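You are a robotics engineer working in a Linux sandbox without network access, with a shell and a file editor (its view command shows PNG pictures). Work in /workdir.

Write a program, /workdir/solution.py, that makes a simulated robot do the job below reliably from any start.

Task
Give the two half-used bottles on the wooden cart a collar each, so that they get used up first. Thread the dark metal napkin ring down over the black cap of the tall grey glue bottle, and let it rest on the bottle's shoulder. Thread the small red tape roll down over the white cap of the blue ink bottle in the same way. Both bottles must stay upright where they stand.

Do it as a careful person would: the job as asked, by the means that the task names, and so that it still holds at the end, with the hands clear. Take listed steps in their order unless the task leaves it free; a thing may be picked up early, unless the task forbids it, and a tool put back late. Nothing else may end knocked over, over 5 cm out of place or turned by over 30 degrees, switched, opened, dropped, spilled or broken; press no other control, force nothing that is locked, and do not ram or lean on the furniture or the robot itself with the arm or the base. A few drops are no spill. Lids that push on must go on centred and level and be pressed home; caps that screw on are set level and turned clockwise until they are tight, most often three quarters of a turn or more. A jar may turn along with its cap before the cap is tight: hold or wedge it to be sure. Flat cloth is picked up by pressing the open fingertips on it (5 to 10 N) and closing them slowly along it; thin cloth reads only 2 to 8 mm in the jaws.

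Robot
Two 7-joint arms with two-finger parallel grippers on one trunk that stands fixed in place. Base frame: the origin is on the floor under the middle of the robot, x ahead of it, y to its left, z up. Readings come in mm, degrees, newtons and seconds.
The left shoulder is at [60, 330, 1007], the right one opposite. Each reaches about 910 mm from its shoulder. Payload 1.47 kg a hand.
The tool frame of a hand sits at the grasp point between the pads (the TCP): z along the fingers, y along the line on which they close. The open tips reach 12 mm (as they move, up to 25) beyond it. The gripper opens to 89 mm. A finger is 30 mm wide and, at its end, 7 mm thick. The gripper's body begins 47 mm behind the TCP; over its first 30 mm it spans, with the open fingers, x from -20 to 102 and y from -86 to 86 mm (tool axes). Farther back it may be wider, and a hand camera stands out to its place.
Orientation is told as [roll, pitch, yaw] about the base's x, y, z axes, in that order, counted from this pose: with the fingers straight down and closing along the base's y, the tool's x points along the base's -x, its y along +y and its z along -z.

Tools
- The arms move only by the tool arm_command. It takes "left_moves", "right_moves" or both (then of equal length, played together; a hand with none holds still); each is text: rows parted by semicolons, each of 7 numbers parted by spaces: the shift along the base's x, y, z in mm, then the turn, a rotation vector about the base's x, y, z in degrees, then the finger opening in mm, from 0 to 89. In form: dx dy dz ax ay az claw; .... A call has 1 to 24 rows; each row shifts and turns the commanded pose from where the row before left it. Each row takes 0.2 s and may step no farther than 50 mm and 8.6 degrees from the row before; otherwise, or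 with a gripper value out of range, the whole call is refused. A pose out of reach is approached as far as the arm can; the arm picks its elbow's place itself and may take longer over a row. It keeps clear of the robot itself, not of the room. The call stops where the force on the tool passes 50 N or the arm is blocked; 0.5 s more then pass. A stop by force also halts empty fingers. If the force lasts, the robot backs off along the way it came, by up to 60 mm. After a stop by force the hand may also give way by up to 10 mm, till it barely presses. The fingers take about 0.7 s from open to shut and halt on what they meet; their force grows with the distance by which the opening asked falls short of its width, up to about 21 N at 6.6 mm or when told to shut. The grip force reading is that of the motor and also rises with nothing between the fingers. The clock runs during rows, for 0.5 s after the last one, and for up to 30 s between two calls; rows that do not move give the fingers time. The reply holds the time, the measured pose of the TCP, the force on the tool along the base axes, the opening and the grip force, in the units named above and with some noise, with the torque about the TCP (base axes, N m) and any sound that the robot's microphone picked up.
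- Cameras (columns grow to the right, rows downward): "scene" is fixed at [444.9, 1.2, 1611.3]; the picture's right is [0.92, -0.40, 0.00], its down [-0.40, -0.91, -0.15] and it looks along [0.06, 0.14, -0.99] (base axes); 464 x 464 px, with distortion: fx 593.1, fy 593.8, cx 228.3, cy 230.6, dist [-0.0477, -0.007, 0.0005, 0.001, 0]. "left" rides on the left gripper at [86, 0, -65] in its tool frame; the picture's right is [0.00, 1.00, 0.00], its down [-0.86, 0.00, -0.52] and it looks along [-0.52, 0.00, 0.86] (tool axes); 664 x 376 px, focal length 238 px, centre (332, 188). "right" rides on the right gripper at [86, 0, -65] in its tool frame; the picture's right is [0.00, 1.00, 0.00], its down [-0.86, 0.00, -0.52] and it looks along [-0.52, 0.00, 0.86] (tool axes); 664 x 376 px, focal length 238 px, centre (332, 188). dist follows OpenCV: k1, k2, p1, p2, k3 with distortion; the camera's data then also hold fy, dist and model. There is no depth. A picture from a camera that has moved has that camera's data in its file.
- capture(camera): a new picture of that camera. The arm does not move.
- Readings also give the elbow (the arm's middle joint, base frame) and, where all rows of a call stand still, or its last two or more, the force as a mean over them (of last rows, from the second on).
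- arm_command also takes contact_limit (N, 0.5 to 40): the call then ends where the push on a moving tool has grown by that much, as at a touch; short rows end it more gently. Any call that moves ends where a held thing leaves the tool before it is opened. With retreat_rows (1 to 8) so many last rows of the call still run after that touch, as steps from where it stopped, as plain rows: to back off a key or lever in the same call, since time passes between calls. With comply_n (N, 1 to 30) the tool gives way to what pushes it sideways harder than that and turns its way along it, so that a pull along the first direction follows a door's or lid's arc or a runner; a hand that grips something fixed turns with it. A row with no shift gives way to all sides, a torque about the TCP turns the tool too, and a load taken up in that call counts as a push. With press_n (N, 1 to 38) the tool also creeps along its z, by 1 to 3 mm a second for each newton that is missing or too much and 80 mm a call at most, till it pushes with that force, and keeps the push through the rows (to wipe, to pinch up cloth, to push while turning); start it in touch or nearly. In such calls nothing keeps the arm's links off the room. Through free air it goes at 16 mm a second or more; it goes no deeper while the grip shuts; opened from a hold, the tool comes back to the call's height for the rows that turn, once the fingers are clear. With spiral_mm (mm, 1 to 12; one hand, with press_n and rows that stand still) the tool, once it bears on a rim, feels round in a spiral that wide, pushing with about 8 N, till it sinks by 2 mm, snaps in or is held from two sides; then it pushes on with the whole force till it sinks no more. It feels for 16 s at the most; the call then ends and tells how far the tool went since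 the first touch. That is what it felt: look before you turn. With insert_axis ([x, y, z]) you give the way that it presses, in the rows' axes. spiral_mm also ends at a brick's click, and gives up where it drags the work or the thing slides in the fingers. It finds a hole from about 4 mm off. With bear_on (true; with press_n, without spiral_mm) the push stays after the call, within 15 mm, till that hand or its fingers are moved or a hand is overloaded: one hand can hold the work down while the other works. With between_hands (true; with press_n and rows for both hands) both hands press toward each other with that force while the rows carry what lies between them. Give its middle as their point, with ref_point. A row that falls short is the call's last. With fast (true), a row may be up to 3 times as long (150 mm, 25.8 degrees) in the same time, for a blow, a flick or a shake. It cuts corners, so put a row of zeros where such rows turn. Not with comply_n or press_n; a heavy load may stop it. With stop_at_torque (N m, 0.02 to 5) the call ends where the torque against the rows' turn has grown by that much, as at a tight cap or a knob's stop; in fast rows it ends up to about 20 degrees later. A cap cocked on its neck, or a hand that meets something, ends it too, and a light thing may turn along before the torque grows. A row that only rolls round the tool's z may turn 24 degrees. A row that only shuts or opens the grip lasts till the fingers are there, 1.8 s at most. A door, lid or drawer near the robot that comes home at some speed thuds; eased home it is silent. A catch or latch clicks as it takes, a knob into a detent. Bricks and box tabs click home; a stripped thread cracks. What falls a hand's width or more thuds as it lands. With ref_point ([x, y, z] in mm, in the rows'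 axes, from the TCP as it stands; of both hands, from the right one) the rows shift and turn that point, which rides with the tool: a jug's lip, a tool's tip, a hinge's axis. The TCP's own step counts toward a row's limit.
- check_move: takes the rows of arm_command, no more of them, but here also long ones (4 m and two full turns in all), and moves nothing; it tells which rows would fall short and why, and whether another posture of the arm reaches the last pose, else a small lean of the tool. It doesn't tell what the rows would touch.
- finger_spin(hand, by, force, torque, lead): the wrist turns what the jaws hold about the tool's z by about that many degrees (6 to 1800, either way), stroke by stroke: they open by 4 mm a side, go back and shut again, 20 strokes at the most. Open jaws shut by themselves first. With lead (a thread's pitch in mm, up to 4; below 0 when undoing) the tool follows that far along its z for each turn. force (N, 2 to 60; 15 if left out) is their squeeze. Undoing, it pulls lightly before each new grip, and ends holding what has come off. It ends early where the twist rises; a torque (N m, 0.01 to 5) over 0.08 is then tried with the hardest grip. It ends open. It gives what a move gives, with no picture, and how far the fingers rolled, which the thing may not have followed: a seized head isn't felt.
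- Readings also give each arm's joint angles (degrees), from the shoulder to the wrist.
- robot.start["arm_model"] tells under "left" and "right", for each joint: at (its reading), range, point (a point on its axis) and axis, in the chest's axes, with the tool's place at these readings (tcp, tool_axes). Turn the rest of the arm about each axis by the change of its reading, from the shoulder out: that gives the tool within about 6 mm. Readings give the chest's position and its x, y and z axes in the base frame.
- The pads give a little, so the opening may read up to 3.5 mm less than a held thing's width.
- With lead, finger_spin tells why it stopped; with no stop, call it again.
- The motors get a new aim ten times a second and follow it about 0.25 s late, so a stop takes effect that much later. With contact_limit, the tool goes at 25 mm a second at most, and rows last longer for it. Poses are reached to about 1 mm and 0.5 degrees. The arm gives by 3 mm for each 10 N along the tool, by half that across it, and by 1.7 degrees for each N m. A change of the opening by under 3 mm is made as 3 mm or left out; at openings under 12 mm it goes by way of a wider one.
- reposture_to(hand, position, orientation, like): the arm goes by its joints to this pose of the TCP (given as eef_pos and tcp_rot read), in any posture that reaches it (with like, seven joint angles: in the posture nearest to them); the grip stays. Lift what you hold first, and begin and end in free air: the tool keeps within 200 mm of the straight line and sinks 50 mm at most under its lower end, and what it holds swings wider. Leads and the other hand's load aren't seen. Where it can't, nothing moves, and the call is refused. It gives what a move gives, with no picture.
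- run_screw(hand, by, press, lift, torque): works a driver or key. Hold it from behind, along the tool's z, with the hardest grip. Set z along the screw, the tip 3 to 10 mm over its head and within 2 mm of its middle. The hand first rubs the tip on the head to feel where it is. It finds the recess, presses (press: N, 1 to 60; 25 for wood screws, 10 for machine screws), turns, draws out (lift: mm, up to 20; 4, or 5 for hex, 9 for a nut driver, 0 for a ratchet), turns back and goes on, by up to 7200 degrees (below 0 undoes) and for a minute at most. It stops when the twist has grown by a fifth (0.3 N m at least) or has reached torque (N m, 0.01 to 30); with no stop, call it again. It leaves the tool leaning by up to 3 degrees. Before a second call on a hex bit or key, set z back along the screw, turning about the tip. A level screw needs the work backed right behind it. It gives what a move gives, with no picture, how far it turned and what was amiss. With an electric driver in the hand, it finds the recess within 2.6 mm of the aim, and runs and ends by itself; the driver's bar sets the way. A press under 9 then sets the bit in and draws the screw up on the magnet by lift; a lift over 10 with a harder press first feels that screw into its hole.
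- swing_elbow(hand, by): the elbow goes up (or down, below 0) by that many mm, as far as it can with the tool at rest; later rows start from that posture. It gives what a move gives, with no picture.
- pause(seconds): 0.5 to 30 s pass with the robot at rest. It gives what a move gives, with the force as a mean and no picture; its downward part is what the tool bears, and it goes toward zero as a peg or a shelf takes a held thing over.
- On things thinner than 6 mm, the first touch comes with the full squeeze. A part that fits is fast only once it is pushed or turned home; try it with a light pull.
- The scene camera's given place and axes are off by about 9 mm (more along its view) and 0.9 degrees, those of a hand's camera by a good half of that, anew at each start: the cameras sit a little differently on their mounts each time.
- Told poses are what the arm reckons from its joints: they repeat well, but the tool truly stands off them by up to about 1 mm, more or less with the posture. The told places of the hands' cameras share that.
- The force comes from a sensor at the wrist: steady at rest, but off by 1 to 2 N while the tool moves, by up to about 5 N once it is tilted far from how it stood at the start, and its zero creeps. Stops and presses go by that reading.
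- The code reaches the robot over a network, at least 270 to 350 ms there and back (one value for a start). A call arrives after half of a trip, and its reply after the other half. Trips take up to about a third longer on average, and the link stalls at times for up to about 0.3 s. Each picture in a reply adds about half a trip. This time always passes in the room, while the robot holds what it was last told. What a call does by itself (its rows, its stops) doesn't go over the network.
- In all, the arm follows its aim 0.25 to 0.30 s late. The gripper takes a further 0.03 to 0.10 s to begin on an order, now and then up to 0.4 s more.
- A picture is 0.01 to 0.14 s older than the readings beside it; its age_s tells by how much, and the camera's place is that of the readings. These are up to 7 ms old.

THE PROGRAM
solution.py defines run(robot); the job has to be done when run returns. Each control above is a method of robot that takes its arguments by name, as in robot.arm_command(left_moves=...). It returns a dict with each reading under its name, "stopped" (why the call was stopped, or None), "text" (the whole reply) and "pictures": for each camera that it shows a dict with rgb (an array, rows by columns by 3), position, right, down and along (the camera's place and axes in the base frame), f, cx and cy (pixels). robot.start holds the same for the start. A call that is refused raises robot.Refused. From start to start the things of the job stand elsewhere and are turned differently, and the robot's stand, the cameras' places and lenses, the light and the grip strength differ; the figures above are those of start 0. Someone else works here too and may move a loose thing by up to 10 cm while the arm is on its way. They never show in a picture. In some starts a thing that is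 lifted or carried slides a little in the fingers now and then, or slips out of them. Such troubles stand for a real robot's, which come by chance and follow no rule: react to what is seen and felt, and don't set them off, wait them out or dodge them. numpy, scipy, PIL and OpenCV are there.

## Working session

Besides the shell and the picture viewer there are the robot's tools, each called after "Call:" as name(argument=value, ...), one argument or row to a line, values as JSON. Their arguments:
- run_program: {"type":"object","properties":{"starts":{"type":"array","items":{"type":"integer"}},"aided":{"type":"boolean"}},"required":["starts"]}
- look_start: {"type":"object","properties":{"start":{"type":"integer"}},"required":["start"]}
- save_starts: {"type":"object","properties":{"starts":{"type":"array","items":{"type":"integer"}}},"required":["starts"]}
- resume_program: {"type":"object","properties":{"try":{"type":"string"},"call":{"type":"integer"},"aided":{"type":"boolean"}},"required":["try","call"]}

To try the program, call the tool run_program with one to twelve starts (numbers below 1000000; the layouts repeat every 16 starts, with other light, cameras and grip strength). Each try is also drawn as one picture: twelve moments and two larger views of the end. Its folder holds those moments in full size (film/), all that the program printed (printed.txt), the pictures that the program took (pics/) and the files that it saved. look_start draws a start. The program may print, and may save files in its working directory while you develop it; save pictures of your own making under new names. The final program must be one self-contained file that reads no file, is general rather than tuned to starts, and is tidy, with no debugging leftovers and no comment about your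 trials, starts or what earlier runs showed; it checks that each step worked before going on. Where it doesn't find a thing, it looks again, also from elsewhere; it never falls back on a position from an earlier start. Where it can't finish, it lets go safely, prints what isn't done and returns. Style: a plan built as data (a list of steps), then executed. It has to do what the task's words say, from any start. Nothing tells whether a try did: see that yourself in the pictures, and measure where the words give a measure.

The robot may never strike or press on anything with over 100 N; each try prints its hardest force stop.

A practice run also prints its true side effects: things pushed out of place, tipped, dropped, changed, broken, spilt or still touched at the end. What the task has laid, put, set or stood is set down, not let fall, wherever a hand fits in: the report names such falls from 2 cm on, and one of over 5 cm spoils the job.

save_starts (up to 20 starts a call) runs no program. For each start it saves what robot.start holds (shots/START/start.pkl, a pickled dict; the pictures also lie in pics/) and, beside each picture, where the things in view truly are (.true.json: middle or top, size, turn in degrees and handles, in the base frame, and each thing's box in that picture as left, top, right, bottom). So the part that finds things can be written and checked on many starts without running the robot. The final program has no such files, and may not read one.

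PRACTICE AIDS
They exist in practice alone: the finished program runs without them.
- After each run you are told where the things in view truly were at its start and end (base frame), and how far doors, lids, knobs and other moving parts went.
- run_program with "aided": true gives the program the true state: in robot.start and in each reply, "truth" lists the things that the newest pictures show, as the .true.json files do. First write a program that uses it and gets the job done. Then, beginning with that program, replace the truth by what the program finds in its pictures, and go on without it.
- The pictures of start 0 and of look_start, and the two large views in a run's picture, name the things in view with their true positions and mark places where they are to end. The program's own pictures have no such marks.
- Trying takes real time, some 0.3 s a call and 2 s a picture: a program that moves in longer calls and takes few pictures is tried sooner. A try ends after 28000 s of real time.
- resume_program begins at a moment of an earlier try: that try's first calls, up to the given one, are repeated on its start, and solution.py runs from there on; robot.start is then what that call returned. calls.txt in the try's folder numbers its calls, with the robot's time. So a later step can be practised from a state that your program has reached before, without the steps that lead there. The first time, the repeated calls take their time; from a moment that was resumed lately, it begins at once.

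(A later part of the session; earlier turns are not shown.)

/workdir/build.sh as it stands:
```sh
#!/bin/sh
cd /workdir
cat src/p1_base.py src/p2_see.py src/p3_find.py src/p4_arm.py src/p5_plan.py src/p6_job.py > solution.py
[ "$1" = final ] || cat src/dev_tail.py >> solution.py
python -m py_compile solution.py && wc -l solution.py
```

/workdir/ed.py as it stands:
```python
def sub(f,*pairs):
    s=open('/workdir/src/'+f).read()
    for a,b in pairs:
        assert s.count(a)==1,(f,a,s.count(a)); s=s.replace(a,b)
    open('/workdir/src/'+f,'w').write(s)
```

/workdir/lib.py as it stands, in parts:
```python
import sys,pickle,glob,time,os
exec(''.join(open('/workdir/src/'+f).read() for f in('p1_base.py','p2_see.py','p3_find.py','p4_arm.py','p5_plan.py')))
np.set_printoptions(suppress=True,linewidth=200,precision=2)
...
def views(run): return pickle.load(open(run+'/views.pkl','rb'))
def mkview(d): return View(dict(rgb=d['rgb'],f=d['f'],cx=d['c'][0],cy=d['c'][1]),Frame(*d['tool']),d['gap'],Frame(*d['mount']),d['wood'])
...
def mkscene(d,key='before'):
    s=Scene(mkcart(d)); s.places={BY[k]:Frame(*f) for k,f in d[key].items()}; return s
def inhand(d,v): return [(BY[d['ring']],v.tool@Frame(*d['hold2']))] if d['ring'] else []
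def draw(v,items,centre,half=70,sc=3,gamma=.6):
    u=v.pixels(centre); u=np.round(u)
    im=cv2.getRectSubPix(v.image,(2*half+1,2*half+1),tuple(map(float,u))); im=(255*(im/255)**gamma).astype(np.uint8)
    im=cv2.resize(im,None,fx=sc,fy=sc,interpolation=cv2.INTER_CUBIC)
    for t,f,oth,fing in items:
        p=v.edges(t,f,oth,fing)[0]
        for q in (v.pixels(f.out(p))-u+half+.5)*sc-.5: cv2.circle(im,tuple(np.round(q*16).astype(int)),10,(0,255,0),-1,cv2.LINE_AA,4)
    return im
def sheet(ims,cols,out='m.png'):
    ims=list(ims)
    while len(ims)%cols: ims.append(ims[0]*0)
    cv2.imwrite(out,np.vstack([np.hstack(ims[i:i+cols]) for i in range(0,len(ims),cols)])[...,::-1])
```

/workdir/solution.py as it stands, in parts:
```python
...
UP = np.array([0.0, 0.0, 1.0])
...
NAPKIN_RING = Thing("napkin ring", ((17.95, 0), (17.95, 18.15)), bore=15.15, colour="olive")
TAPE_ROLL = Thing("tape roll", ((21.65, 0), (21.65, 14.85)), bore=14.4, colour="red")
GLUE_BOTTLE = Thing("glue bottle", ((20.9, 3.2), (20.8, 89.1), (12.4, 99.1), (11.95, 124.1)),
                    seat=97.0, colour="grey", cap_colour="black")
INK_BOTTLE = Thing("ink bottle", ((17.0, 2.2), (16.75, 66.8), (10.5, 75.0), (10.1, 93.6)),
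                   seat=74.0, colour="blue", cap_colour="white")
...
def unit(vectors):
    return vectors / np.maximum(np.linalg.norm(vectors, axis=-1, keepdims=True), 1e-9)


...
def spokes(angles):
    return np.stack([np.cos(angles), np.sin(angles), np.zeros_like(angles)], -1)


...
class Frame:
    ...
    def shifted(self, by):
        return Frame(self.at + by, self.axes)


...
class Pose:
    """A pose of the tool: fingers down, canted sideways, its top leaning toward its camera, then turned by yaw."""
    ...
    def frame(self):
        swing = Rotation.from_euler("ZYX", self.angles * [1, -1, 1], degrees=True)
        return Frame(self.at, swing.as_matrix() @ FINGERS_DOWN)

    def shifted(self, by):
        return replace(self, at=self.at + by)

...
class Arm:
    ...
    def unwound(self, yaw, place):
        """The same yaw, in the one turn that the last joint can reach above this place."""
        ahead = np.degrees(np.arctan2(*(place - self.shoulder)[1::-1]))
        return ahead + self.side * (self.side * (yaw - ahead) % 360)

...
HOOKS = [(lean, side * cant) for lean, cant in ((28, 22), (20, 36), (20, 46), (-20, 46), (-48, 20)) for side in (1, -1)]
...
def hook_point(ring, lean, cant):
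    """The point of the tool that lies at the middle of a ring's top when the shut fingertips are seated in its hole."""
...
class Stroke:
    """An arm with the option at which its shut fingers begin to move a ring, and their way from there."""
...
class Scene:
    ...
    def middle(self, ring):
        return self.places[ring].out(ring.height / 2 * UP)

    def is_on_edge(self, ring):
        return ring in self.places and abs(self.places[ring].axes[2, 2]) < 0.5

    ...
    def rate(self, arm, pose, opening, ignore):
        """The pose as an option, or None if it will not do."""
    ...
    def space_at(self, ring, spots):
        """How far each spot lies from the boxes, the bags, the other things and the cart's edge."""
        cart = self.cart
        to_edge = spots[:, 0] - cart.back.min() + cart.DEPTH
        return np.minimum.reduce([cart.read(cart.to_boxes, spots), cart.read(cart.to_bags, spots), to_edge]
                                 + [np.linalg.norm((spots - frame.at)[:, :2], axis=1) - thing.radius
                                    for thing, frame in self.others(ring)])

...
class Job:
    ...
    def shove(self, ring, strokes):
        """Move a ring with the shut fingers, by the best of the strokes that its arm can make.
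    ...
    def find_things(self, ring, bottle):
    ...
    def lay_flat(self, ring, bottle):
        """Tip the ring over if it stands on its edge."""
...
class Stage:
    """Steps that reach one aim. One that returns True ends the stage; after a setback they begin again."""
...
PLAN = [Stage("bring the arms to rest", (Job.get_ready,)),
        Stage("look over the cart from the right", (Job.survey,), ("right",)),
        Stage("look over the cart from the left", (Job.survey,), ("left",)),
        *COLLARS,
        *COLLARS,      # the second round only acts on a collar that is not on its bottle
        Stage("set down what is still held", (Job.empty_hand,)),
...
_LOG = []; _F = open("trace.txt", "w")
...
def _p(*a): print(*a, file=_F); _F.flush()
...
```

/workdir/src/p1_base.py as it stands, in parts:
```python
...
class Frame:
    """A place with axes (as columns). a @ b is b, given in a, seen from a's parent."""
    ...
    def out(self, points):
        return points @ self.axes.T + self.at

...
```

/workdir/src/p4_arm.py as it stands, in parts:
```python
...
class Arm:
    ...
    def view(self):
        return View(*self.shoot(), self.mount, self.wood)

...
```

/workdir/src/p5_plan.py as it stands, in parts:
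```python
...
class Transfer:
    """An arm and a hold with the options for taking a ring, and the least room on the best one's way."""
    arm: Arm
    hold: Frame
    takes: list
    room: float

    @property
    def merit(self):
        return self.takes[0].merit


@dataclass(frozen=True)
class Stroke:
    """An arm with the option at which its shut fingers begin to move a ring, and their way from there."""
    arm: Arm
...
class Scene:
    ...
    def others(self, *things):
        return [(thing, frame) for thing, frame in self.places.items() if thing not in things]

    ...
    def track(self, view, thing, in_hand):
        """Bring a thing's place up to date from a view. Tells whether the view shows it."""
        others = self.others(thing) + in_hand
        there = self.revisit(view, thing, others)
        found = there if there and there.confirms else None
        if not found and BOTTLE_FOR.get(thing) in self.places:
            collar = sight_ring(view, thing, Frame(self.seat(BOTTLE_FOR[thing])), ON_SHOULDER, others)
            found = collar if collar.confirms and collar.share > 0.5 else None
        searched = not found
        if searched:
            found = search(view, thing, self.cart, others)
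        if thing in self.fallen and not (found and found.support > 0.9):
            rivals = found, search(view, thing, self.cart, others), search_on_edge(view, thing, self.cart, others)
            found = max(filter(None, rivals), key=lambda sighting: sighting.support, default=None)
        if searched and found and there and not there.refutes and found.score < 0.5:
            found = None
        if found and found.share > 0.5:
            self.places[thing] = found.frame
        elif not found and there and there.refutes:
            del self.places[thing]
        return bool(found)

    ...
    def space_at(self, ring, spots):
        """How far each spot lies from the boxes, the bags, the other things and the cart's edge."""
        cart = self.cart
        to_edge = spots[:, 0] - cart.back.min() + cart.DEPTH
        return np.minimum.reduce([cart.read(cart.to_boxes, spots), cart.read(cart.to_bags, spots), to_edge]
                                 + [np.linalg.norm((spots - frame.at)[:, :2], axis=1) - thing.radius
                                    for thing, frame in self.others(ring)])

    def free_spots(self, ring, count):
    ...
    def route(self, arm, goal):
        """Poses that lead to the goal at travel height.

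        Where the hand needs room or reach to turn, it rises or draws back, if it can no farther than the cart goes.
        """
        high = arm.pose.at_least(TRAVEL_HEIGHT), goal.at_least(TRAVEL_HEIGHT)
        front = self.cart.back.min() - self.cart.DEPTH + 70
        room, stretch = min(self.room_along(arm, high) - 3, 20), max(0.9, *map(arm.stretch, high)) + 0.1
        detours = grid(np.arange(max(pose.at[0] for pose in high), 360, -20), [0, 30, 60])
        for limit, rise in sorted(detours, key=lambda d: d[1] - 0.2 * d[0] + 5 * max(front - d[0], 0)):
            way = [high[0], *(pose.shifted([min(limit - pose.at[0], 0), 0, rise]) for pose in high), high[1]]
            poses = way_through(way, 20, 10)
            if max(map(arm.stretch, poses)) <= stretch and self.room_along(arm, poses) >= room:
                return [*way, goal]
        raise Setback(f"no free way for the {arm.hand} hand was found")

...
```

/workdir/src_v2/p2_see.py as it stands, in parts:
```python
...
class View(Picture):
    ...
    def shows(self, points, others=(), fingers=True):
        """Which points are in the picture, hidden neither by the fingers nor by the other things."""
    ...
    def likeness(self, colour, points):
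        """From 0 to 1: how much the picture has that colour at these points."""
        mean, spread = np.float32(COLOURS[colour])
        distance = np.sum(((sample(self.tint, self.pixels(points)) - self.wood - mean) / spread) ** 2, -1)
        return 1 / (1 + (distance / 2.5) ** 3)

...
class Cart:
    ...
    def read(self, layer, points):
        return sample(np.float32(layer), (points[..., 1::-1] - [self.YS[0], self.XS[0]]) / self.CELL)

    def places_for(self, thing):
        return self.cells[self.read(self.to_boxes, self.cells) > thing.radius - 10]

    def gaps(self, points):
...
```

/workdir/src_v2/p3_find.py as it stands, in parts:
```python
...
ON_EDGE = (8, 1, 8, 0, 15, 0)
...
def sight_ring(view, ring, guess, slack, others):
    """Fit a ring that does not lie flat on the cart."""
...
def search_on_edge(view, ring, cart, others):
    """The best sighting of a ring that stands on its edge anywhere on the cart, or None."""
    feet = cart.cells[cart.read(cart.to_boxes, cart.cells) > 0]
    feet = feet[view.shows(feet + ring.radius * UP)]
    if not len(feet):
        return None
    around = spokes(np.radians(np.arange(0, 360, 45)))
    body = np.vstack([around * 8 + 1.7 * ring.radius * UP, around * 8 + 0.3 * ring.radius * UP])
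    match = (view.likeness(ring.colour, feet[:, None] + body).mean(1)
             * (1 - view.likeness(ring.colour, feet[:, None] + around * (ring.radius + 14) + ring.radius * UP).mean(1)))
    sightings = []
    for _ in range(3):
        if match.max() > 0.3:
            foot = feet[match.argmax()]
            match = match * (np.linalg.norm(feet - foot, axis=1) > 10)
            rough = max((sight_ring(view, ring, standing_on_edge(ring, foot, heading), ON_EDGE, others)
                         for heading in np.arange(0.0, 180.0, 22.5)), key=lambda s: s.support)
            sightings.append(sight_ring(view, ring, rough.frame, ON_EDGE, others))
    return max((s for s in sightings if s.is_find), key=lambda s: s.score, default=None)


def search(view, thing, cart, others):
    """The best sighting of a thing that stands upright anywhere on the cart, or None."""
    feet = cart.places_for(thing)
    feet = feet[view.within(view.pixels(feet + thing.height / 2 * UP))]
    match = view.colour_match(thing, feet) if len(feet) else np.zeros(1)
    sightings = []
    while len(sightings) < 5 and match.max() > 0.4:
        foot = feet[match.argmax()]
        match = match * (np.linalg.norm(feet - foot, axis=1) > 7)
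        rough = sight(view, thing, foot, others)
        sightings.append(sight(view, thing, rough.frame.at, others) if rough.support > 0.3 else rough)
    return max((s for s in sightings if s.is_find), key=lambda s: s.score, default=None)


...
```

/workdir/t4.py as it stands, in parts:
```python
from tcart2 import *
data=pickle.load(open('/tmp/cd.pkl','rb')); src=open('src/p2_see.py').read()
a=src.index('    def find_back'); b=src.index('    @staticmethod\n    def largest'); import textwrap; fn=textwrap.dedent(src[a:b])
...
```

```bash
cd /workdir && sed -n '20,64p' runs/016_start1118/trace.txt | cut -c1-200; printf 'def run(robot):\n    robot.pause(seconds=1)\n' > solution.py
```

```text
shove napkin ring 
 #18 l 160.2 [379.4, 330.8, 1049.8] [0.1, 0.1, 25.0] gap 88.8 F [0.1, -0.1, 0.0] M [0.01, 0.0, 0.0]  
  option right yaw -100 lean 20 room 12 strain 0.4 cant 46
 #20 r 162.8 [380.2, -330.2, 1050.3] [0.1, 0.0, -25.1] gap 0.0 F [0.3, 0.2, -0.7] M [-0.03, 0.04, -0.02]  
 #21 r 167.6 [772.7, -51.6, 900.9] [46.1, -20.1, -100.0] gap 0.0 F [0.4, 0.5, -0.2] M [-0.1, 0.0, -0.1]  
  look 7 glue[741.23 -94.83 731.3 ] ink ?[708.79 188.79 729.96] tape?[710.21 190.1  801.46] napk[786.9  -55.17 731.25]
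 #23 r 173.2 [774.5, -50.8, 805.7] [46.0, -20.1, -100.0] gap 0.0 F [0.4, 0.2, -0.1] M [-0.07, 0.02, -0.07]  
  look 8 glue[741.23 -94.83 731.3 ] ink ?[708.79 188.79 729.96] tape?[710.21 190.1  801.46] napk[787.   -55.67 730.22]
 #25 r 176.2 [775.1, -51.4, 770.8] [46.0, -20.1, -100.0] gap 0.0 F [0.8, 0.3, 0.1] M [-0.08, 0.08, -0.09]  
 #26 r 179.1 [775.6, -51.3, 765.6] [46.0, -20.1, -100.0] gap 0.0 F [0.9, 0.3, 0.5] M [-0.09, 0.03, -0.09] stopped in row 10 (right hand): the force on the tool changed by as much as was asked; the com
  creep touched True foot [775.6 -51.3 765.6]
 #27 r 183.1 [740.8, -4.4, 769.2] [46.5, -20.2, -100.3] gap 0.0 F [2.0, -3.0, 6.1] M [-0.21, -0.08, -0.11]  
 #28 r 185.0 [738.8, -2.5, 779.8] [45.9, -19.7, -99.9] gap 0.0 F [0.2, 0.4, -0.5] M [-0.11, -0.04, -0.08]  
 #29 r 187.3 [739.3, -3.4, 899.5] [45.9, -19.7, -99.9] gap 0.0 F [0.2, 0.3, -0.4] M [-0.1, -0.03, -0.06]  
look_around 
  look 9 glue[740.22 -93.43 731.  ] ink ?[708.79 188.79 729.96] tape?[710.21 190.1  801.46] napk[758.62  -8.28 730.7 ]
pick_up napkin ring 
  option right yaw -20 lean 30 room 12 strain 0.6 cant 0
 #32 r 190.8 [739.4, -3.3, 899.5] [46.0, -19.7, -99.9] gap 49.2 F [0.5, 0.3, -0.3] M [-0.1, 0.0, -0.08]  
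 #33 r 195.7 [755.2, -6.5, 899.5] [-0.3, -29.7, -19.9] gap 49.6 F [0.4, 0.0, -0.3] M [-0.05, 0.03, -0.04]  
  look 10 glue[740.37 -94.88 730.84] ink ?[708.79 188.79 729.96] tape?[710.21 190.1  801.46] napk[758.83  -8.47 730.95]
 #35 r 201.6 [754.9, -7.1, 795.0] [-0.3, -29.7, -20.0] gap 49.6 F [0.4, 0.0, -0.3] M [-0.04, 0.02, -0.03]  
  look 11 glue[740.37 -94.88 730.84] ink ?[708.79 188.79 729.96] tape?[710.21 190.1  801.46] napk[759.78  -8.93 730.33]
 #37 r 205.1 [755.7, -7.1, 758.3] [0.4, -30.2, -20.3] gap 49.6 F [0.3, 0.3, -0.3] M [-0.08, 0.0, -0.04]  
  look 12 glue[740.37 -94.88 730.84] ink ?[708.79 188.79 729.96] tape?[710.21 190.1  801.46] napk[760.28  -8.67 729.87]
 #39 r 207.9 [755.5, -7.5, 759.3] [0.4, -30.2, -20.3] gap 35.2 F [0.3, -0.2, 2.3] M [-0.08, 0.03, -0.04]  
  look 13 glue[740.37 -94.88 730.84] ink ?[708.79 188.79 729.96] tape?[710.21 190.1  801.46] hold [10.62  0.09 28.13] lean 31.0 sup 0.92 foot [760.26  -8.96 729.65]
 #41 r 210.2 [755.7, -7.9, 773.4] [0.4, -30.2, -20.3] gap 35.2 F [0.4, 0.2, -0.7] M [-0.07, 0.02, -0.05]  
  look 14 glue[740.37 -94.88 730.84] ink ?[708.79 188.79 729.96] tape?[710.21 190.1  801.46] hold [11.07  0.03 27.59] lean 30.6 sup 0.90 foot [759.82  -9.18 743.99]
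  option right yaw -20 lean 31 room 60 strain 0.0 cant 0
 #44 r 214.8 [735.7, -94.0, 907.6] [0.0, -30.2, -19.7] gap 35.2 F [0.4, 0.3, -0.8] M [-0.09, 0.01, -0.05]  
  look 15 glue[740.92 -96.45 730.47] ink ?[708.79 188.79 729.96] tape?[710.21 190.1  801.46] hold [11.22 -0.05 27.46] lean 30.8 sup 0.91 foot [739.56 -95.43 878.22]
 #46 r 217.1 [736.5, -94.9, 892.5] [0.0, -30.7, -19.7] gap 35.2 F [0.4, 0.3, -0.5] M [-0.08, 0.01, -0.04]  
  look 16 glue[740.86 -96.28 730.27] ink ?[708.79 188.79 729.96] tape?[710.21 190.1  801.46] hold [11.34 -0.08 27.34] lean 30.8 sup 0.92 foot [740.44 -96.4  863.21]
 #48 r 222.6 [737.3, -94.8, 856.9] [0.0, -30.6, -19.7] gap 35.2 F [0.2, 0.3, 0.1] M [-0.08, 0.0, -0.05] stopped in row 20 (right hand): the force on the tool changed by as much as was asked; the comma
  creep touched True foot [741.19 -96.28 827.6 ]
release
 #49 r 224.4 [737.3, -94.8, 856.9] [0.0, -30.6, -19.7] gap 50.4 F [0.3, 0.3, -0.4] M [-0.08, 0.0, -0.05]  
 #50 r 227.3 [737.2, -95.2, 901.6] [0.1, -31.1, -20.3] gap 50.4 F [0.3, 0.2, -0.6] M [-0.07, -0.01, -0.05]  
look_around 
  look 17 glue[740.85 -96.53 730.68] ink ?[708.79 188.79 729.96] tape?[710.21 190.1  801.46] napk[741.3  -96.33 827.85]
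 #53 r 230.4 [692.3, -60.1, 940.0] [-0.2, -0.2, -10.2] gap 50.4 F [0.0, 0.2, -0.3] M [-0.04, 0.02, -0.01]  
  look 18 glue[740.59 -96.69 730.55] ink [711.74 187.96 730.62] tape[712.25 188.79 803.54] napk[740.91 -96.05 828.03]
 #55 r 234.3 [379.4, -329.2, 1050.0] [-0.1, -0.1, -25.0] gap 50.4 F [0.4, 0.3, -0.6] M [-0.05, 0.07, -0.02]  
cpu 6
```

Call:
resume_program(
  try="014_start1118",
  call=59,
)

```text
start 1118: the program ran to its end; ended at 125 s after 1 calls; force stops 0; side effects: ring tipped; ring was dropped, not set down; picture: runs/017_start1118/film.png
truly, at the start (base frame, mm): napkin ring middle [671.0, -24.0, 739.0], turned -141.0 degrees; glue bottle middle [741.0, -96.0, 792.0], turned -26.0 degrees; paper tape roll middle [622.0, 57.0, 737.0], turned -65.0 degrees; ink bottle middle [711.0, 190.0, 777.0], turned 134.0 degrees
truly, at the end (base frame, mm): napkin ring middle [787.0, -56.0, 739.0], turned -105.0 degrees; glue bottle middle [741.0, -96.0, 792.0], turned -26.0 degrees; paper tape roll middle [711.0, 189.0, 812.0], turned -57.0 degrees; ink bottle middle [711.0, 190.0, 777.0], turned 134.0 degrees; flat gift bag middle [674.0, -322.0, 754.0], turned -84.0 degrees; flat gift bag middle [670.0, -322.0, 747.0], turned -95.0 degrees; flat gift bag middle [671.0, -317.0, 740.0], turned -92.0 degrees; flat gift bag middle [672.0, -321.0, 733.0], turned -84.0 degrees
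```

```bash
cd /workdir && cat > src/dev_hook.py <<'EOF'

# ---- hook experiment
_rng = np.random.default_rng(int(_tm.time()))
def _hook(j, ring, bottle):
    j.find_things(ring, bottle); j.lay_flat(ring, bottle); sc = j.scene; foot = sc.places[ring].at; arm = j.arm
    for k in range(3000):
        if k % 1000 == 999: arm = [a for a in j.arms if a is not arm][0]
        lean, cant = HOOKS[_rng.integers(len(HOOKS))]
        pose = Pose(foot + ring.height * UP, arm.unwound(_rng.uniform(0, 360), foot), lean, cant)
        start = sc.rate(arm, pose.shifted(-pose.frame.axes @ hook_point(ring, lean, cant)), 0, (ring,))
        if not start or start.room < 5 or abs(start.pose.yaw) > 280: continue
        a = _rng.uniform(0, 360); way = _rng.uniform(40, 70) * spokes(np.radians(a)); line = np.linspace(0, 1, 8)[1:, None] * way
        if sc.space_at(ring, foot + line).min() < 24 or sc.space_at(ring, foot + line)[-1] < 55 or abs((foot + way)[1]) > 170: continue
        if all((e := sc.rate(arm, start.pose.shifted(w), 0, (ring,))) and e.room > 5 for w in line): break
    else: _p("HOOK none"); return
    n = len(_LOG); tag = "HOOK %s lean %d cant %d dir %d" % (ring.name[:4], lean, cant, (a - start.pose.yaw) % 360)
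    try: j.shove(ring, [Stroke(arm, start, way, 0)])
    except Setback as e: _p(tag, "SETBACK", str(e)[:60]); raise
    moves = [l[2] for l in _LOG[n:] if l[0] == "arm_command"][-4:]; h = arm.hand
    j.find_things(ring, bottle)
    _p(tag, "EDGE" if sc.is_on_edge(ring) else "flat", "short %.0f" % ((foot + way - sc.middle(ring)) @ unit(way)), "seat %.1f rise %.1f" % (moves[0][h + "_eef_pos"][2] - start.pose.at[2], moves[1][h + "_eef_pos"][2] - moves[0][h + "_eef_pos"][2]), "F", moves[1][h + "_ft_force"])
PLAN[3:7] = [Stage("hook", (_hook,), (NAPKIN_RING, GLUE_BOTTLE), 2)] * 9 + [Stage("hook", (_hook,), (TAPE_ROLL, INK_BOTTLE), 2)] * 2
def print(*a, **k): pass if False else None
EOF
sed -i '$d' src/dev_hook.py && cat >> src/dev_hook.py <<'EOF'
def print(*a, **k): "file" in k and k["file"].write(" ".join(map(str, a)) + "\n")
EOF
./build.sh && cat src/dev_hook.py >> solution.py && python -m py_compile solution.py
```

```text
1521 solution.py
```

Call:
run_program(
  starts=[1130,1132,1134,1137],
  aided=true,
)

```text
start 1130: the program ran to its end; ended at 286 s after 120 calls; force stops 0; side effects: none; picture: runs/018_start1130/film.png
truly, at the start (base frame, mm): napkin ring middle [624.0, 14.0, 739.0], turned 9.0 degrees; glue bottle middle [520.0, 129.0, 792.0], turned 114.0 degrees; paper tape roll middle [590.0, 234.0, 737.0], turned 112.0 degrees; ink bottle middle [505.0, 15.0, 777.0], turned 130.0 degrees; card box lid middle [785.0, -145.0, 911.0], turned -90.0 degrees; gift card middle [785.0, -190.0, 930.0], turned -100.0 degrees; flat gift bag middle [574.0, -322.0, 754.0], turned -84.0 degrees; flat gift bag middle [570.0, -322.0, 747.0], turned -95.0 degrees; card box middle [785.0, -145.0, 828.0], turned -90.0 degrees; flat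 gift bag middle [571.0, -317.0, 740.0], turned -92.0 degrees; flat gift bag middle [572.0, -321.0, 733.0], turned -84.0 degrees; envelope middle [602.0, -233.0, 661.0], turned -178.0 degrees; magazine middle [601.0, -227.0, 653.0], turned -177.0 degrees; booklet middle [607.0, -232.0, 647.0], turned -178.0 degrees; small keepsake box lid middle [820.0, 150.0, 945.0], turned -90.0 degrees; small keepsake box middle [820.0, 150.0, 907.0], turned -90.0 degrees
truly, at the end (base frame, mm): napkin ring middle [623.0, 35.0, 739.0], turned 1.0 degrees; glue bottle middle [520.0, 129.0, 792.0], turned 114.0 degrees; paper tape roll middle [619.0, 116.0, 737.0], turned 102.0 degrees; ink bottle middle [505.0, 15.0, 777.0], turned 130.0 degrees; flat gift bag middle [574.0, -322.0, 754.0], turned -84.0 degrees; flat gift bag middle [570.0, -322.0, 747.0], turned -95.0 degrees; flat gift bag middle [571.0, -317.0, 740.0], turned -92.0 degrees; flat gift bag middle [572.0, -321.0, 733.0], turned -84.0 degrees; gift card middle [785.0, -190.0, 930.0], turned -100.0 degrees
truly, parts that move: cart pull out tray slides from 0 (shut) to 260 (open) mm: 0 at the start, 0 to 0 on the way, 0 at the end

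start 1132: the program ran to its end; ended at 256 s after 113 calls; force stops 0; side effects: none; picture: runs/018_start1132/film.png
truly, at the start (base frame, mm): napkin ring middle [658.0, -128.0, 739.0], turned -13.0 degrees; glue bottle middle [508.0, -81.0, 792.0], turned 118.0 degrees; paper tape roll middle [511.0, 178.0, 737.0], turned -147.0 degrees; ink bottle middle [493.0, 51.0, 777.0], turned -122.0 degrees; small keepsake box lid middle [820.0, 100.0, 945.0], turned -90.0 degrees
truly, at the end (base frame, mm): napkin ring middle [631.0, -53.0, 739.0], turned -4.0 degrees; glue bottle middle [508.0, -81.0, 792.0], turned 118.0 degrees; paper tape roll middle [574.0, 85.0, 737.0], turned -152.0 degrees; ink bottle middle [493.0, 51.0, 777.0], turned -122.0 degrees; flat gift bag middle [574.0, -372.0, 754.0], turned -84.0 degrees; flat gift bag middle [570.0, -372.0, 747.0], turned -95.0 degrees; flat gift bag middle [571.0, -367.0, 740.0], turned -92.0 degrees; flat gift bag middle [572.0, -371.0, 733.0], turned -84.0 degrees; gift card middle [785.0, -240.0, 930.0], turned -100.0 degrees; card box lid middle [785.0, -195.0, 911.0], turned -90.0 degrees

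start 1134: the program ran to its end; ended at 469 s after 201 calls; force stops 0; side effects: none; picture: runs/018_start1134/film.png
truly, at the start (base frame, mm): napkin ring middle [671.0, -24.0, 739.0], turned -141.0 degrees; glue bottle middle [741.0, -96.0, 792.0], turned -26.0 degrees; paper tape roll middle [622.0, 57.0, 737.0], turned -65.0 degrees; ink bottle middle [711.0, 190.0, 777.0], turned 134.0 degrees
truly, at the end (base frame, mm): napkin ring middle [716.0, 6.0, 739.0], turned 172.0 degrees; glue bottle middle [741.0, -96.0, 792.0], turned -26.0 degrees; paper tape roll middle [627.0, 57.0, 737.0], turned -78.0 degrees; ink bottle middle [711.0, 190.0, 777.0], turned 134.0 degrees; flat gift bag middle [674.0, -322.0, 754.0], turned -84.0 degrees; flat gift bag middle [670.0, -322.0, 747.0], turned -95.0 degrees; flat gift bag middle [671.0, -317.0, 740.0], turned -92.0 degrees; flat gift bag middle [672.0, -321.0, 733.0], turned -84.0 degrees
truly, parts that move: cart pull out tray slides from 0 (shut) to 260 (open) mm: 0 at the start, 0 to 0 on the way, 0 at the end

start 1137: the program ran to its end; ended at 153 s after 68 calls; force stops 0; side effects: none; picture: runs/018_start1137/film.png
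truly, at the start (base frame, mm): napkin ring middle [734.0, -104.0, 739.0], turned 120.0 degrees; glue bottle middle [669.0, 71.0, 792.0], turned -85.0 degrees; paper tape roll middle [703.0, 147.0, 737.0], turned -160.0 degrees; ink bottle middle [651.0, -88.0, 777.0], turned -175.0 degrees; flat gift bag middle [674.0, -372.0, 754.0], turned -84.0 degrees; flat gift bag middle [670.0, -372.0, 747.0], turned -95.0 degrees; flat gift bag middle [671.0, -367.0, 740.0], turned -92.0 degrees; flat gift bag middle [672.0, -371.0, 733.0], turned -84.0 degrees
truly, at the end (base frame, mm): napkin ring middle [755.0, -88.0, 739.0], turned 127.0 degrees; glue bottle middle [669.0, 71.0, 792.0], turned -85.0 degrees; paper tape roll middle [675.0, 151.0, 737.0], turned -157.0 degrees; ink bottle middle [651.0, -88.0, 777.0], turned -175.0 degrees; flat gift bag middle [674.0, -372.0, 754.0], turned -84.0 degrees; flat gift bag middle [670.0, -372.0, 747.0], turned -95.0 degrees; flat gift bag middle [671.0, -367.0, 740.0], turned -92.0 degrees; flat gift bag middle [672.0, -371.0, 733.0], turned -84.0 degrees
```

```bash
cd /workdir && grep -hE "^HOOK|^SAY|fall short" runs/018_*/trace.txt | cut -c1-200
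```

```text
HOOK napk lean 28 cant -22 dir 92 flat short 2 seat -1.4 rise 0.7 F [0.8, 0.5, 2.4]
HOOK napk lean -20 cant -46 dir 187 EDGE short 37 seat -1.2 rise 0.0 F [-0.2, -0.5, -1.9]
HOOK napk lean 20 cant -46 dir 275 flat short 7 seat -0.4 rise 1.9 F [0.4, -1.9, 3.8]
HOOK napk lean -48 cant -20 dir 213 SETBACK things no longer stand as they did
SAY Setback things no longer stand as they did
SAY Impasse no hand can tip the napkin ring off its edge
SAY Impasse no hand can tip the napkin ring off its edge
SAY Impasse no hand can tip the napkin ring off its edge
SAY Impasse no hand can tip the napkin ring off its edge
SAY Impasse no hand can tip the napkin ring off its edge
SAY Impasse no hand can tip the napkin ring off its edge
HOOK tape lean 20 cant 46 dir 72 flat short 11 seat 1.2 rise 3.1 F [0.8, 1.9, 7.2]
HOOK tape lean -48 cant -20 dir 205 SETBACK stopped in row 8 (left hand): the force on the tool changed 
SAY Setback stopped in row 8 (left hand): the force on the tool changed by as much as was asked; the commanded pose now li
HOOK tape lean -48 cant 20 dir 130 flat short 0 seat -1.5 rise 0.2 F [0.2, -1.2, -0.3]
HOOK napk lean 28 cant 22 dir 209 flat short 1 seat -0.4 rise -0.5 F [-0.2, 0.0, 1.2]
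HOOK napk lean 20 cant 36 dir 203 flat short -1 seat -1.9 rise -0.3 F [-0.3, -0.2, -0.1]
HOOK napk lean 28 cant 22 dir 355 SETBACK the left hand fell short
SAY Setback the left hand fell short
SAY Impasse no hand can tip the napkin ring off its edge
SAY Impasse no hand can tip the napkin ring off its edge
SAY Impasse no hand can tip the napkin ring off its edge
SAY Impasse no hand can tip the napkin ring off its edge
SAY Impasse no hand can tip the napkin ring off its edge
SAY Impasse no hand can tip the napkin ring off its edge
SAY Impasse no hand can tip the napkin ring off its edge
HOOK tape lean 28 cant 22 dir 88 SETBACK stopped in row 10 (left hand): the force on the tool changed
SAY Setback stopped in row 10 (left hand): the force on the tool changed by as much as was asked; the commanded pose now l
HOOK tape lean -48 cant 20 dir 210 flat short 3 seat -1.7 rise 0.7 F [-1.9, 0.6, 3.4]
HOOK tape lean -48 cant 20 dir 181 SETBACK stopped in row 4 (left hand): the force on the tool changed 
SAY Setback stopped in row 4 (left hand): the force on the tool changed by as much as was asked; the commanded pose now li
HOOK tape lean -48 cant 20 dir 173 flat short 1 seat -1.4 rise 0.8 F [-0.4, 1.4, 2.8]
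HOOK napk lean -48 cant -20 dir 197 flat short -3 seat -1.2 rise 0.6 F [-1.7, 2.8, 1.2]
HOOK napk lean -48 cant 20 dir 215 flat short 2 seat -0.6 rise 0.1 F [-1.8, 2.8, 0.9]
HOOK napk lean -48 cant 20 dir 266 SETBACK the left hand fell short
SAY Setback the left hand fell short
HOOK napk lean 28 cant -22 dir 256 flat short 0 seat -1.3 rise 0.5 F [-1.4, 2.1, 3.2]
HOOK napk lean 20 cant -36 dir 51 SETBACK things no longer stand as they did
SAY Setback things no longer stand as they did
HOOK napk lean 20 cant -46 dir 128 flat short 8 seat 1.4 rise 3.2 F [-0.3, 5.7, 4.5]
HOOK napk lean -48 cant -20 dir 19 SETBACK the left hand fell short
SAY Setback the left hand fell short
HOOK napk lean -48 cant 20 dir 167 flat short 10 seat 1.2 rise 3.5 F [-3.1, 3.8, 7.5]
HOOK napk lean 28 cant -22 dir 149 flat short -1 seat -1.0 rise 0.1 F [0.1, 2.3, 2.6]
HOOK napk lean 28 cant -22 dir 181 flat short -1 seat -2.3 rise 0.1 F [-0.8, 2.4, 2.9]
HOOK napk lean -20 cant -46 dir 233 flat short 13 seat -1.3 rise 2.7 F [-2.7, 3.8, 6.3]
HOOK napk lean 20 cant -46 dir 5 flat short 32 seat -0.4 rise -0.5 F [-1.1, 2.7, 0.4]
HOOK tape lean 20 cant 36 dir 203 flat short -2 seat -0.5 rise 0.7 F [1.3, 1.4, 4.2]
HOOK tape lean -48 cant 20 dir 120 flat short 1 seat -1.1 rise -0.8 F [0.2, 2.5, 2.2]
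HOOK none
HOOK napk lean -48 cant 20 dir 44 flat short -1 seat -1.2 rise -0.1 F [0.8, 0.3, 2.9]
HOOK napk lean -48 cant 20 dir 202 SETBACK the right hand fell short
SAY Setback the right hand fell short
SAY Impasse no hand can tip the napkin ring off its edge
SAY Impasse no hand can tip the napkin ring off its edge
SAY Impasse no hand can tip the napkin ring off its edge
SAY Impasse no hand can tip the napkin ring off its edge
SAY Impasse no hand can tip the napkin ring off its edge
SAY Impasse no hand can tip the napkin ring off its edge
SAY Impasse no hand can tip the napkin ring off its edge
HOOK tape lean -20 cant 46 dir 291 flat short 2 seat -0.3 rise 0.9 F [1.0, 0.0, 3.4]
HOOK tape lean -20 cant 46 dir 120 flat short 13 seat -0.0 rise 1.8 F [-2.4, -0.7, 5.2]
```

```bash
cd /workdir && for r in 1130 1132 1137; do echo == $r; grep -m1 -B14 "no hand can tip" runs/018_start$r/trace.txt | cut -c1-200; done; grep -B6 "HOOK.*fell short" runs/018_start1134/trace.txt | cut -c1-200
```

```text
== 1130
  look 18 glue[522.34 126.86 731.13] ink [505.8   15.32 730.58] tape[589.73 235.51 729.81] napk[623.59  35.68 730.92]
HOOK napk lean 20 cant -46 dir 275 flat short 7 seat -0.4 rise 1.9 F [0.4, -1.9, 3.8]
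shove napkin ring 
  option right yaw -110 lean -48 room 18 strain 0.0 cant -20
 #69 r 153.7 [615.9, 33.8, 899.9] [-45.6, -20.1, 146.9] gap 0.0 F [0.8, -0.3, -0.3] M [0.05, 0.08, 0.1]  
 #70 r 159.4 [594.3, 28.7, 900.5] [-20.2, 47.9, -109.8] gap 0.0 F [0.9, -0.2, 0.0] M [0.02, 0.08, 0.09]  
 #71 r 160.8 [623.7, 28.3, 900.1] [-20.2, 47.9, -109.7] gap 0.0 F [0.8, -0.5, -0.1] M [0.05, 0.08, 0.1]  
  look 19 glue[520.47 128.68 729.55] ink [505.62  15.53 730.53] tape[589.66 233.79 730.05] napk[623.59  35.68 730.92]
 #73 r 166.9 [624.0, 28.6, 803.0] [-20.2, 47.9, -109.8] gap 0.0 F [1.0, -0.3, 0.0] M [0.04, 0.11, 0.12]  
  look 20 glue[522.54 127.42 730.04] ink [506.02  15.53 729.88] tape[590.32 233.09 729.54] napk|[472.77  30.87 747.84]
HOOK napk lean -48 cant -20 dir 213 SETBACK things no longer stand as they did
SAY Setback things no longer stand as they did
recover
 #75 r 170.6 [624.0, 28.0, 900.5] [-20.1, 47.9, -109.8] gap 0.0 F [0.7, -0.3, 0.0] M [0.04, 0.06, 0.08]  
SAY Impasse no hand can tip the napkin ring off its edge
== 1132
 #49 l 100.9 [636.5, -26.0, 772.7] [21.8, -28.0, -111.6] gap 0.0 F [-0.4, -0.2, -0.2] M [0.02, -0.02, 0.02]  
 #50 l 104.0 [636.8, -25.9, 765.3] [21.8, -28.1, -111.6] gap 0.0 F [-0.2, -0.4, 0.1] M [-0.01, -0.02, 0.02] stopped in row 11 (left hand): the force on the tool changed by as much as was asked; the co
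  creep touched True foot [636.8 -25.9 765.3]
 #51 l 107.2 [619.9, -62.2, 768.8] [22.4, -27.6, -111.5] gap 0.0 F [0.0, 2.2, 5.7] M [0.14, -0.07, 0.03]  
HOOK napk lean 28 cant 22 dir 355 SETBACK the left hand fell short
SAY Setback the left hand fell short
recover
 #52 l 110.1 [617.5, -63.8, 896.0] [21.7, -28.7, -111.7] gap 0.0 F [-0.2, 0.5, -0.8] M [-0.09, -0.01, -0.01]  
 #53 l 115.7 [465.3, 176.1, 992.8] [9.0, -10.4, 111.8] gap 0.0 F [-0.1, -0.1, 0.1] M [0.02, -0.01, 0.0]  
 #54 l 119.6 [381.3, 328.2, 1051.0] [-0.1, 0.2, 24.8] gap 0.0 F [0.1, -0.2, -0.4] M [0.02, 0.01, -0.01]  
reset_posture
 #55 l 121.1 [380.2, 330.2, 1050.5] [0.0, 0.1, 25.0] gap 0.0 F [0.1, 0.1, 0.0] M [-0.03, 0.01, -0.01]  
look_around 
  look 15 glue?[510.57 -79.56 731.14] ink [493.82  52.35 730.42] tape[512.33 178.55 730.03] napk|[419.97 215.89 748.01]
SAY Impasse no hand can tip the napkin ring off its edge
== 1137
  look 11 glue?[668.61  68.59 729.79] ink [650.61 -88.84 728.5 ] tape?[701.74 145.51 730.09] napk[ 769.88 -135.88  730.2 ]
 #37 r 75.3 [766.6, -142.0, 768.9] [19.9, 48.2, -93.3] gap 0.0 F [1.0, 0.3, 1.2] M [-0.12, 0.14, 0.12]  
 #38 r 78.6 [766.7, -142.0, 761.0] [20.0, 48.1, -93.2] gap 0.0 F [1.2, -0.3, 1.9] M [-0.04, 0.14, 0.15] stopped in row 13 (right hand): the force on the tool changed by as much as was asked; the comma
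  creep touched True foot [ 766.7 -142.   761. ]
 #39 r 82.7 [748.3, -90.0, 765.1] [20.5, 48.0, -92.9] gap 0.0 F [2.1, -3.2, 6.9] M [-0.07, 0.07, 0.13]  
HOOK napk lean -48 cant 20 dir 202 SETBACK the right hand fell short
SAY Setback the right hand fell short
recover
 #40 r 85.5 [746.5, -87.9, 895.4] [19.6, 47.6, -93.5] gap 0.0 F [1.5, 0.2, 0.7] M [-0.06, 0.17, 0.18]  
 #41 r 89.8 [380.7, -329.3, 1050.2] [-0.1, 0.1, -25.1] gap 0.0 F [0.8, -0.1, 0.0] M [0.0, 0.11, 0.0]  
reset_posture
 #42 r 91.2 [379.8, -330.3, 1049.8] [-0.1, 0.2, -25.1] gap 0.0 F [0.5, 0.2, 0.1] M [-0.02, 0.08, 0.0]  
look_around 
  look 12 glue[668.61  68.59 729.79] ink [646.62 -92.22 729.83] tape?[701.74 145.51 730.09] napk|[476.6  -55.63 747.86]
SAY Impasse no hand can tip the napkin ring off its edge
 #51 l 122.1 [702.6, 62.7, 803.0] [19.8, 48.1, -150.3] gap 0.0 F [-1.3, 3.8, 1.8] M [-0.39, 0.07, -0.43]  
  look 15 glue[742.21 -93.32 730.97] ink [712.   190.86 729.3 ] tape?[620.59  56.64 731.14] napk?[709.39  63.36 729.72]
 #53 l 125.7 [702.3, 62.8, 768.4] [19.8, 48.1, -150.3] gap 0.0 F [-1.1, 4.2, 1.7] M [-0.43, 0.09, -0.47]  
 #54 l 128.5 [702.8, 62.3, 762.9] [19.8, 48.1, -150.3] gap 0.0 F [-0.9, 3.8, 2.5] M [-0.4, 0.09, -0.44] stopped in row 10 (left hand): the force on the tool changed by as much as was asked; the comman
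  creep touched True foot [702.8  62.3 762.9]
 #55 l 132.6 [676.5, 112.5, 767.0] [21.0, 48.0, -149.1] gap 0.0 F [-0.2, 1.6, 6.4] M [-0.49, -0.04, -0.47]  
HOOK napk lean -48 cant 20 dir 266 SETBACK the left hand fell short
--
 #96 l 227.1 [731.8, 103.6, 803.3] [-20.1, 47.8, -170.0] gap 0.0 F [-1.1, 3.3, 0.6] M [-0.35, -0.05, -0.37]  
  look 26 glue?[742.21 -93.32 730.97] ink [711.45 189.56 729.96] tape?[619.83  54.67 730.06] napk?[737.99 108.64 730.18]
 #98 l 230.9 [732.3, 104.1, 769.1] [-20.1, 47.8, -170.0] gap 0.0 F [-1.1, 3.3, 0.5] M [-0.35, -0.05, -0.38]  
 #99 l 234.1 [732.1, 104.1, 761.8] [-19.8, 48.0, -169.8] gap 0.0 F [-0.8, 3.2, 1.4] M [-0.34, -0.03, -0.35] stopped in row 12 (left hand): the force on the tool changed by as much as was asked; the co
  creep touched True foot [732.1 104.1 761.8]
 #100 l 237.4 [696.6, 84.2, 765.5] [-19.8, 48.4, -169.7] gap 0.0 F [1.3, 5.1, 6.0] M [-0.28, -0.15, -0.41]  
HOOK napk lean -48 cant -20 dir 19 SETBACK the left hand fell short
```

```bash
cd /workdir && cat > tfalse.py <<'EOF'
from lib import *
ims=[]
for run in sorted(glob.glob('runs/018_*'))+['runs/015_start1118']:
    last=None
    for d in views(run):
        f=d['after'].get('napkin ring')
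        if f is not None and abs(f[1][2,2])<.5 and 'napkin ring' in d['seen']:
            v=mkview(d); sc=mkscene(d,'after'); fr=Frame(*f); oth=sc.others(NAPKIN_RING)
            s=sight_ring(v,NAPKIN_RING,fr,ON_EDGE,oth); mid=sc.middle(NAPKIN_RING)
            tr=[t['centre'] for t in d['truth'] or [] if t['name']=='napkin ring']
            around=spokes(np.radians(np.arange(0,360,30)))*32+mid; sh=v.shows(around,oth)
            print(run[-4:],d['n'],mid,tr,'sup %.2f col %.2f share %.2f wood %.2f'%(s.support,s.colour,s.share,v.likeness('wood',around)[sh].mean()),'front',sc.cart.back.min()-240,'dist %.0f'%np.linalg.norm(v.camera.at-mid))
            if last is None or np.linalg.norm(last-mid)>10: ims.append(draw(v,[(NAPKIN_RING,fr,oth,True)],mid,50,3))
            last=mid
sheet(ims[:8],4)
EOF
python tfalse.py
```

```text
1130 12 [601.65 -29.23 747.85] [[602.0, -29.0, 747.0]] sup 0.94 col 0.57 share 1.00 wood 1.00 front 466.5 dist 249
1130 13 [602.16 -29.66 747.38] [[602.0, -29.0, 747.0]] sup 0.94 col 0.75 share 1.00 wood 1.00 front 466.5 dist 221
1130 14 [602.21 -29.57 746.62] [[602.0, -29.0, 747.0]] sup 0.92 col 0.83 share 1.00 wood 1.00 front 466.5 dist 149
1130 20 [473.38  39.93 747.84] [[623.0, 35.0, 739.0]] sup 0.87 col 0.84 share 0.72 wood 0.01 front 466.5 dist 236
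1132 15 [425.16 223.33 748.01] [[631.0, -53.0, 739.0]] sup 0.89 col 0.54 share 1.00 wood 0.29 front 469.5 dist 392
1137 12 [469.03 -50.61 747.86] [[755.0, -88.0, 739.0]] sup 0.67 col 0.93 share 1.00 wood 0.14 front 565.5 dist 478
1118 12 [749.52 -23.5  747.18] [] sup 0.95 col 0.71 share 1.00 wood 0.92 front 565.5 dist 209
```

View /workdir/m.png

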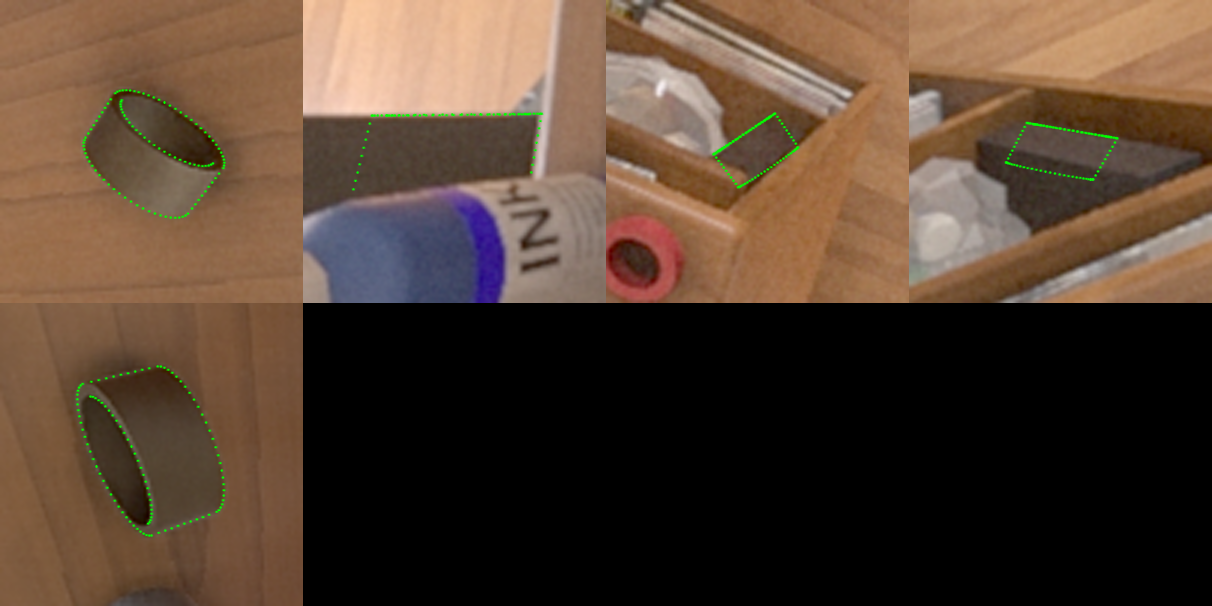

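```bash
cd /workdir && cat > /tmp/e6.py <<'EOF'
import sys,re; sys.path.insert(0,'/workdir')
from ed import sub
sub('p2_see.py',
('''    def places_for(self, thing):
        return self.cells[self.read(self.to_boxes, self.cells) > thing.radius - 10]
''','''    @property
    def front(self):
        return self.back.min() - self.DEPTH

    def places(self, margin):
        """The cells of the cart's top that lie this far from the boxes."""
        return self.cells[(self.read(self.to_boxes, self.cells) > margin) & (self.cells[:, 0] > self.front - 5)]
'''))
sub('p3_find.py',
('feet = cart.places_for(thing)','feet = cart.places(thing.radius - 10)'),
('''    feet = cart.cells[cart.read(cart.to_boxes, cart.cells) > 0]
    feet = feet[view.shows(feet + ring.radius * UP)]
''','''    feet = cart.places(0)
    feet = feet[view.shows(feet + ring.radius * UP)]
'''),
('''    match = (view.likeness(ring.colour, feet[:, None] + body).mean(1)
             * (1 - view.likeness(ring.colour, feet[:, None] + around * (ring.radius + 14) + ring.radius * UP).mean(1)))
''','''    beside = feet[:, None] + around * (ring.radius + 14) + ring.radius * UP
    match = (view.likeness(ring.colour, feet[:, None] + body).mean(1) * (1 - view.likeness(ring.colour, beside).mean(1))
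             * (view.likeness("wood", beside).mean(1) > 0.35))
'''))
sub('p5_plan.py',
('''        to_edge = spots[:, 0] - cart.back.min() + cart.DEPTH
        return np.minimum.reduce([cart.read(cart.to_boxes, spots), cart.read(cart.to_bags, spots), to_edge]
                                 + [np.linalg.norm((spots - frame.at)[:, :2], axis=1) - thing.radius
                                    for thing, frame in self.others(ring)])
''','''        to_cart = [cart.read(cart.to_boxes, spots), cart.read(cart.to_bags, spots), spots[:, 0] - cart.front]
        to_things = [np.hypot(*(spots - frame.at).T[:2]) - thing.radius for thing, frame in self.others(ring)]
        return np.minimum.reduce(to_cart + to_things)
'''),
('''        front = self.cart.back.min() - self.cart.DEPTH + 70
''','''        front = self.cart.front + 70
'''),
('''        if searched and found and there and not there.refutes and found.score < 0.5:
            found = None
''','''        if found and there and not there.refutes and np.linalg.norm(found.frame.at - there.frame.at) > 30:
            found = found if searched and found.score > 0.5 else there if there.confirms else None
'''))
EOF
python /tmp/e6.py && grep -n "def track" -A26 src/p5_plan.py
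```

```text
135:    def track(self, view, thing, in_hand):
136-        """Bring a thing's place up to date from a view. Tells whether the view shows it."""
137-        others = self.others(thing) + in_hand
138-        there = self.revisit(view, thing, others)
139-        found = there if there and there.confirms else None
140-        if not found and BOTTLE_FOR.get(thing) in self.places:
141-            collar = sight_ring(view, thing, Frame(self.seat(BOTTLE_FOR[thing])), ON_SHOULDER, others)
142-            found = collar if collar.confirms and collar.share > 0.5 else None
143-        searched = not found
144-        if searched:
145-            found = search(view, thing, self.cart, others)
146-        if thing in self.fallen and not (found and found.support > 0.9):
147-            rivals = found, search(view, thing, self.cart, others), search_on_edge(view, thing, self.cart, others)
148-            found = max(filter(None, rivals), key=lambda sighting: sighting.support, default=None)
149-        if found and there and not there.refutes and np.linalg.norm(found.frame.at - there.frame.at) > 30:
150-            found = found if searched and found.score > 0.5 else there if there.confirms else None
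151-        if found and found.share > 0.5:
152-            self.places[thing] = found.frame
153-        elif not found and there and there.refutes:
154-            del self.places[thing]
155-        return bool(found)
156-
157-    def gaps(self, points, ignore=()):
158-        return [gaps for other in self.others(*ignore) for gaps in gaps_to(*other, points)]
159-
160-    def room(self, pose, opening, ignore=()):
161-        """How far the hand stays from everything. The boxes would bear a light touch, so they count as farther."""
```

```bash
cd /workdir && cat > /tmp/e7.py <<'EOF'
s=open('/workdir/src/p5_plan.py').read()
a=s.index('        searched = not found\n'); b=s.index('        if found and found.share > 0.5:')
s=s[:a]+'''        if not found or thing in self.fallen and found.support < 0.9:
            searches = (search, search_on_edge) if thing in self.fallen else (search,)
            rivals = filter(None, (find(view, thing, self.cart, others) for find in searches))
            rivals = [rival for rival in rivals if not there or there.refutes or rival.score > 0.5]
            found = max(filter(None, [found, *rivals]), key=lambda sighting: sighting.support, default=None)
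'''+s[b:]
open('/workdir/src/p5_plan.py','w').write(s)
EOF
python /tmp/e7.py && cat > tfalse2.py <<'EOF'
from lib import *
# on-edge search in every stored view: any find far from the true ring is false
n=bad=good=0
for run in sorted(sum([glob.glob('runs/'+p) for p in sys.argv[1:]],[])):
    for d in views(run):
        v=mkview(d); sc=mkscene(d,'after')
        for ring in (NAPKIN_RING,TAPE_ROLL):
            if d['ring']==ring.name: continue
            s=search_on_edge(v,ring,sc.cart,sc.others(ring)+inhand(d,v)); n+=1
            if s:
                mid=s.frame.out(ring.height/2*UP); known=sc.places.get(ring)
                far=known is None or np.linalg.norm((known.at-mid)[:2])>35
                if far or s.support>.8: print(run[-4:],d['n'],ring.name,mid,'FAR' if far else 'near','edge' if sc.is_on_edge(ring) else '','sup %.2f col %.2f share %.2f score %.2f'%(s.support,s.colour,s.share,s.score))
print(n)
EOF
time python tfalse2.py '018*' '014*'
```

```text
1107 6 tape roll [705.49 176.56 750.59] near  sup 0.82 col 0.95 share 1.00 score 0.78
1107 6 tape roll [708.55 173.43 750.95] near  sup 0.80 col 0.94 share 1.00 score 0.76
1113 15 napkin ring [818.95 -46.34 748.4 ] FAR  sup 0.80 col 0.86 share 1.00 score 0.69
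1116 21 napkin ring [ 669.11 -210.27  747.91] FAR  sup 0.92 col 0.88 share 0.68 score 0.67
1116 23 napkin ring [ 627.57 -182.96  748.15] FAR  sup 0.77 col 0.75 share 0.63 score 0.46
1117 3 napkin ring [ 584.82 -149.65  747.71] near  sup 0.81 col 0.49 share 1.00 score 0.39
1117 22 tape roll [710.93  17.45 751.48] FAR  sup 0.61 col 0.72 share 0.75 score 0.38
1128 26 tape roll [733.41 246.16 751.72] FAR  sup 0.61 col 0.55 share 0.70 score 0.28
1130 6 tape roll [588.75 219.86 750.76] near  sup 0.86 col 0.93 share 1.00 score 0.80
1130 12 napkin ring [601.65 -29.23 747.85] near edge sup 0.94 col 0.57 share 1.00 score 0.54
1130 13 napkin ring [602.2  -29.73 747.1 ] near edge sup 0.94 col 0.75 share 1.00 score 0.70
1130 14 napkin ring [602.23 -29.63 746.45] near edge sup 0.92 col 0.83 share 1.00 score 0.76
1132 18 napkin ring [471.75 168.84 747.77] FAR  sup 0.63 col 0.76 share 1.00 score 0.48
1134 30 napkin ring [754.12 -84.44 747.97] FAR  sup 0.61 col 0.45 share 0.51 score 0.20
1137 3 tape roll [691.41 131.21 751.16] near  sup 0.94 col 0.92 share 0.69 score 0.72
551
real	2m21.584s
user	2m21.570s
sys	0m1.212s
```

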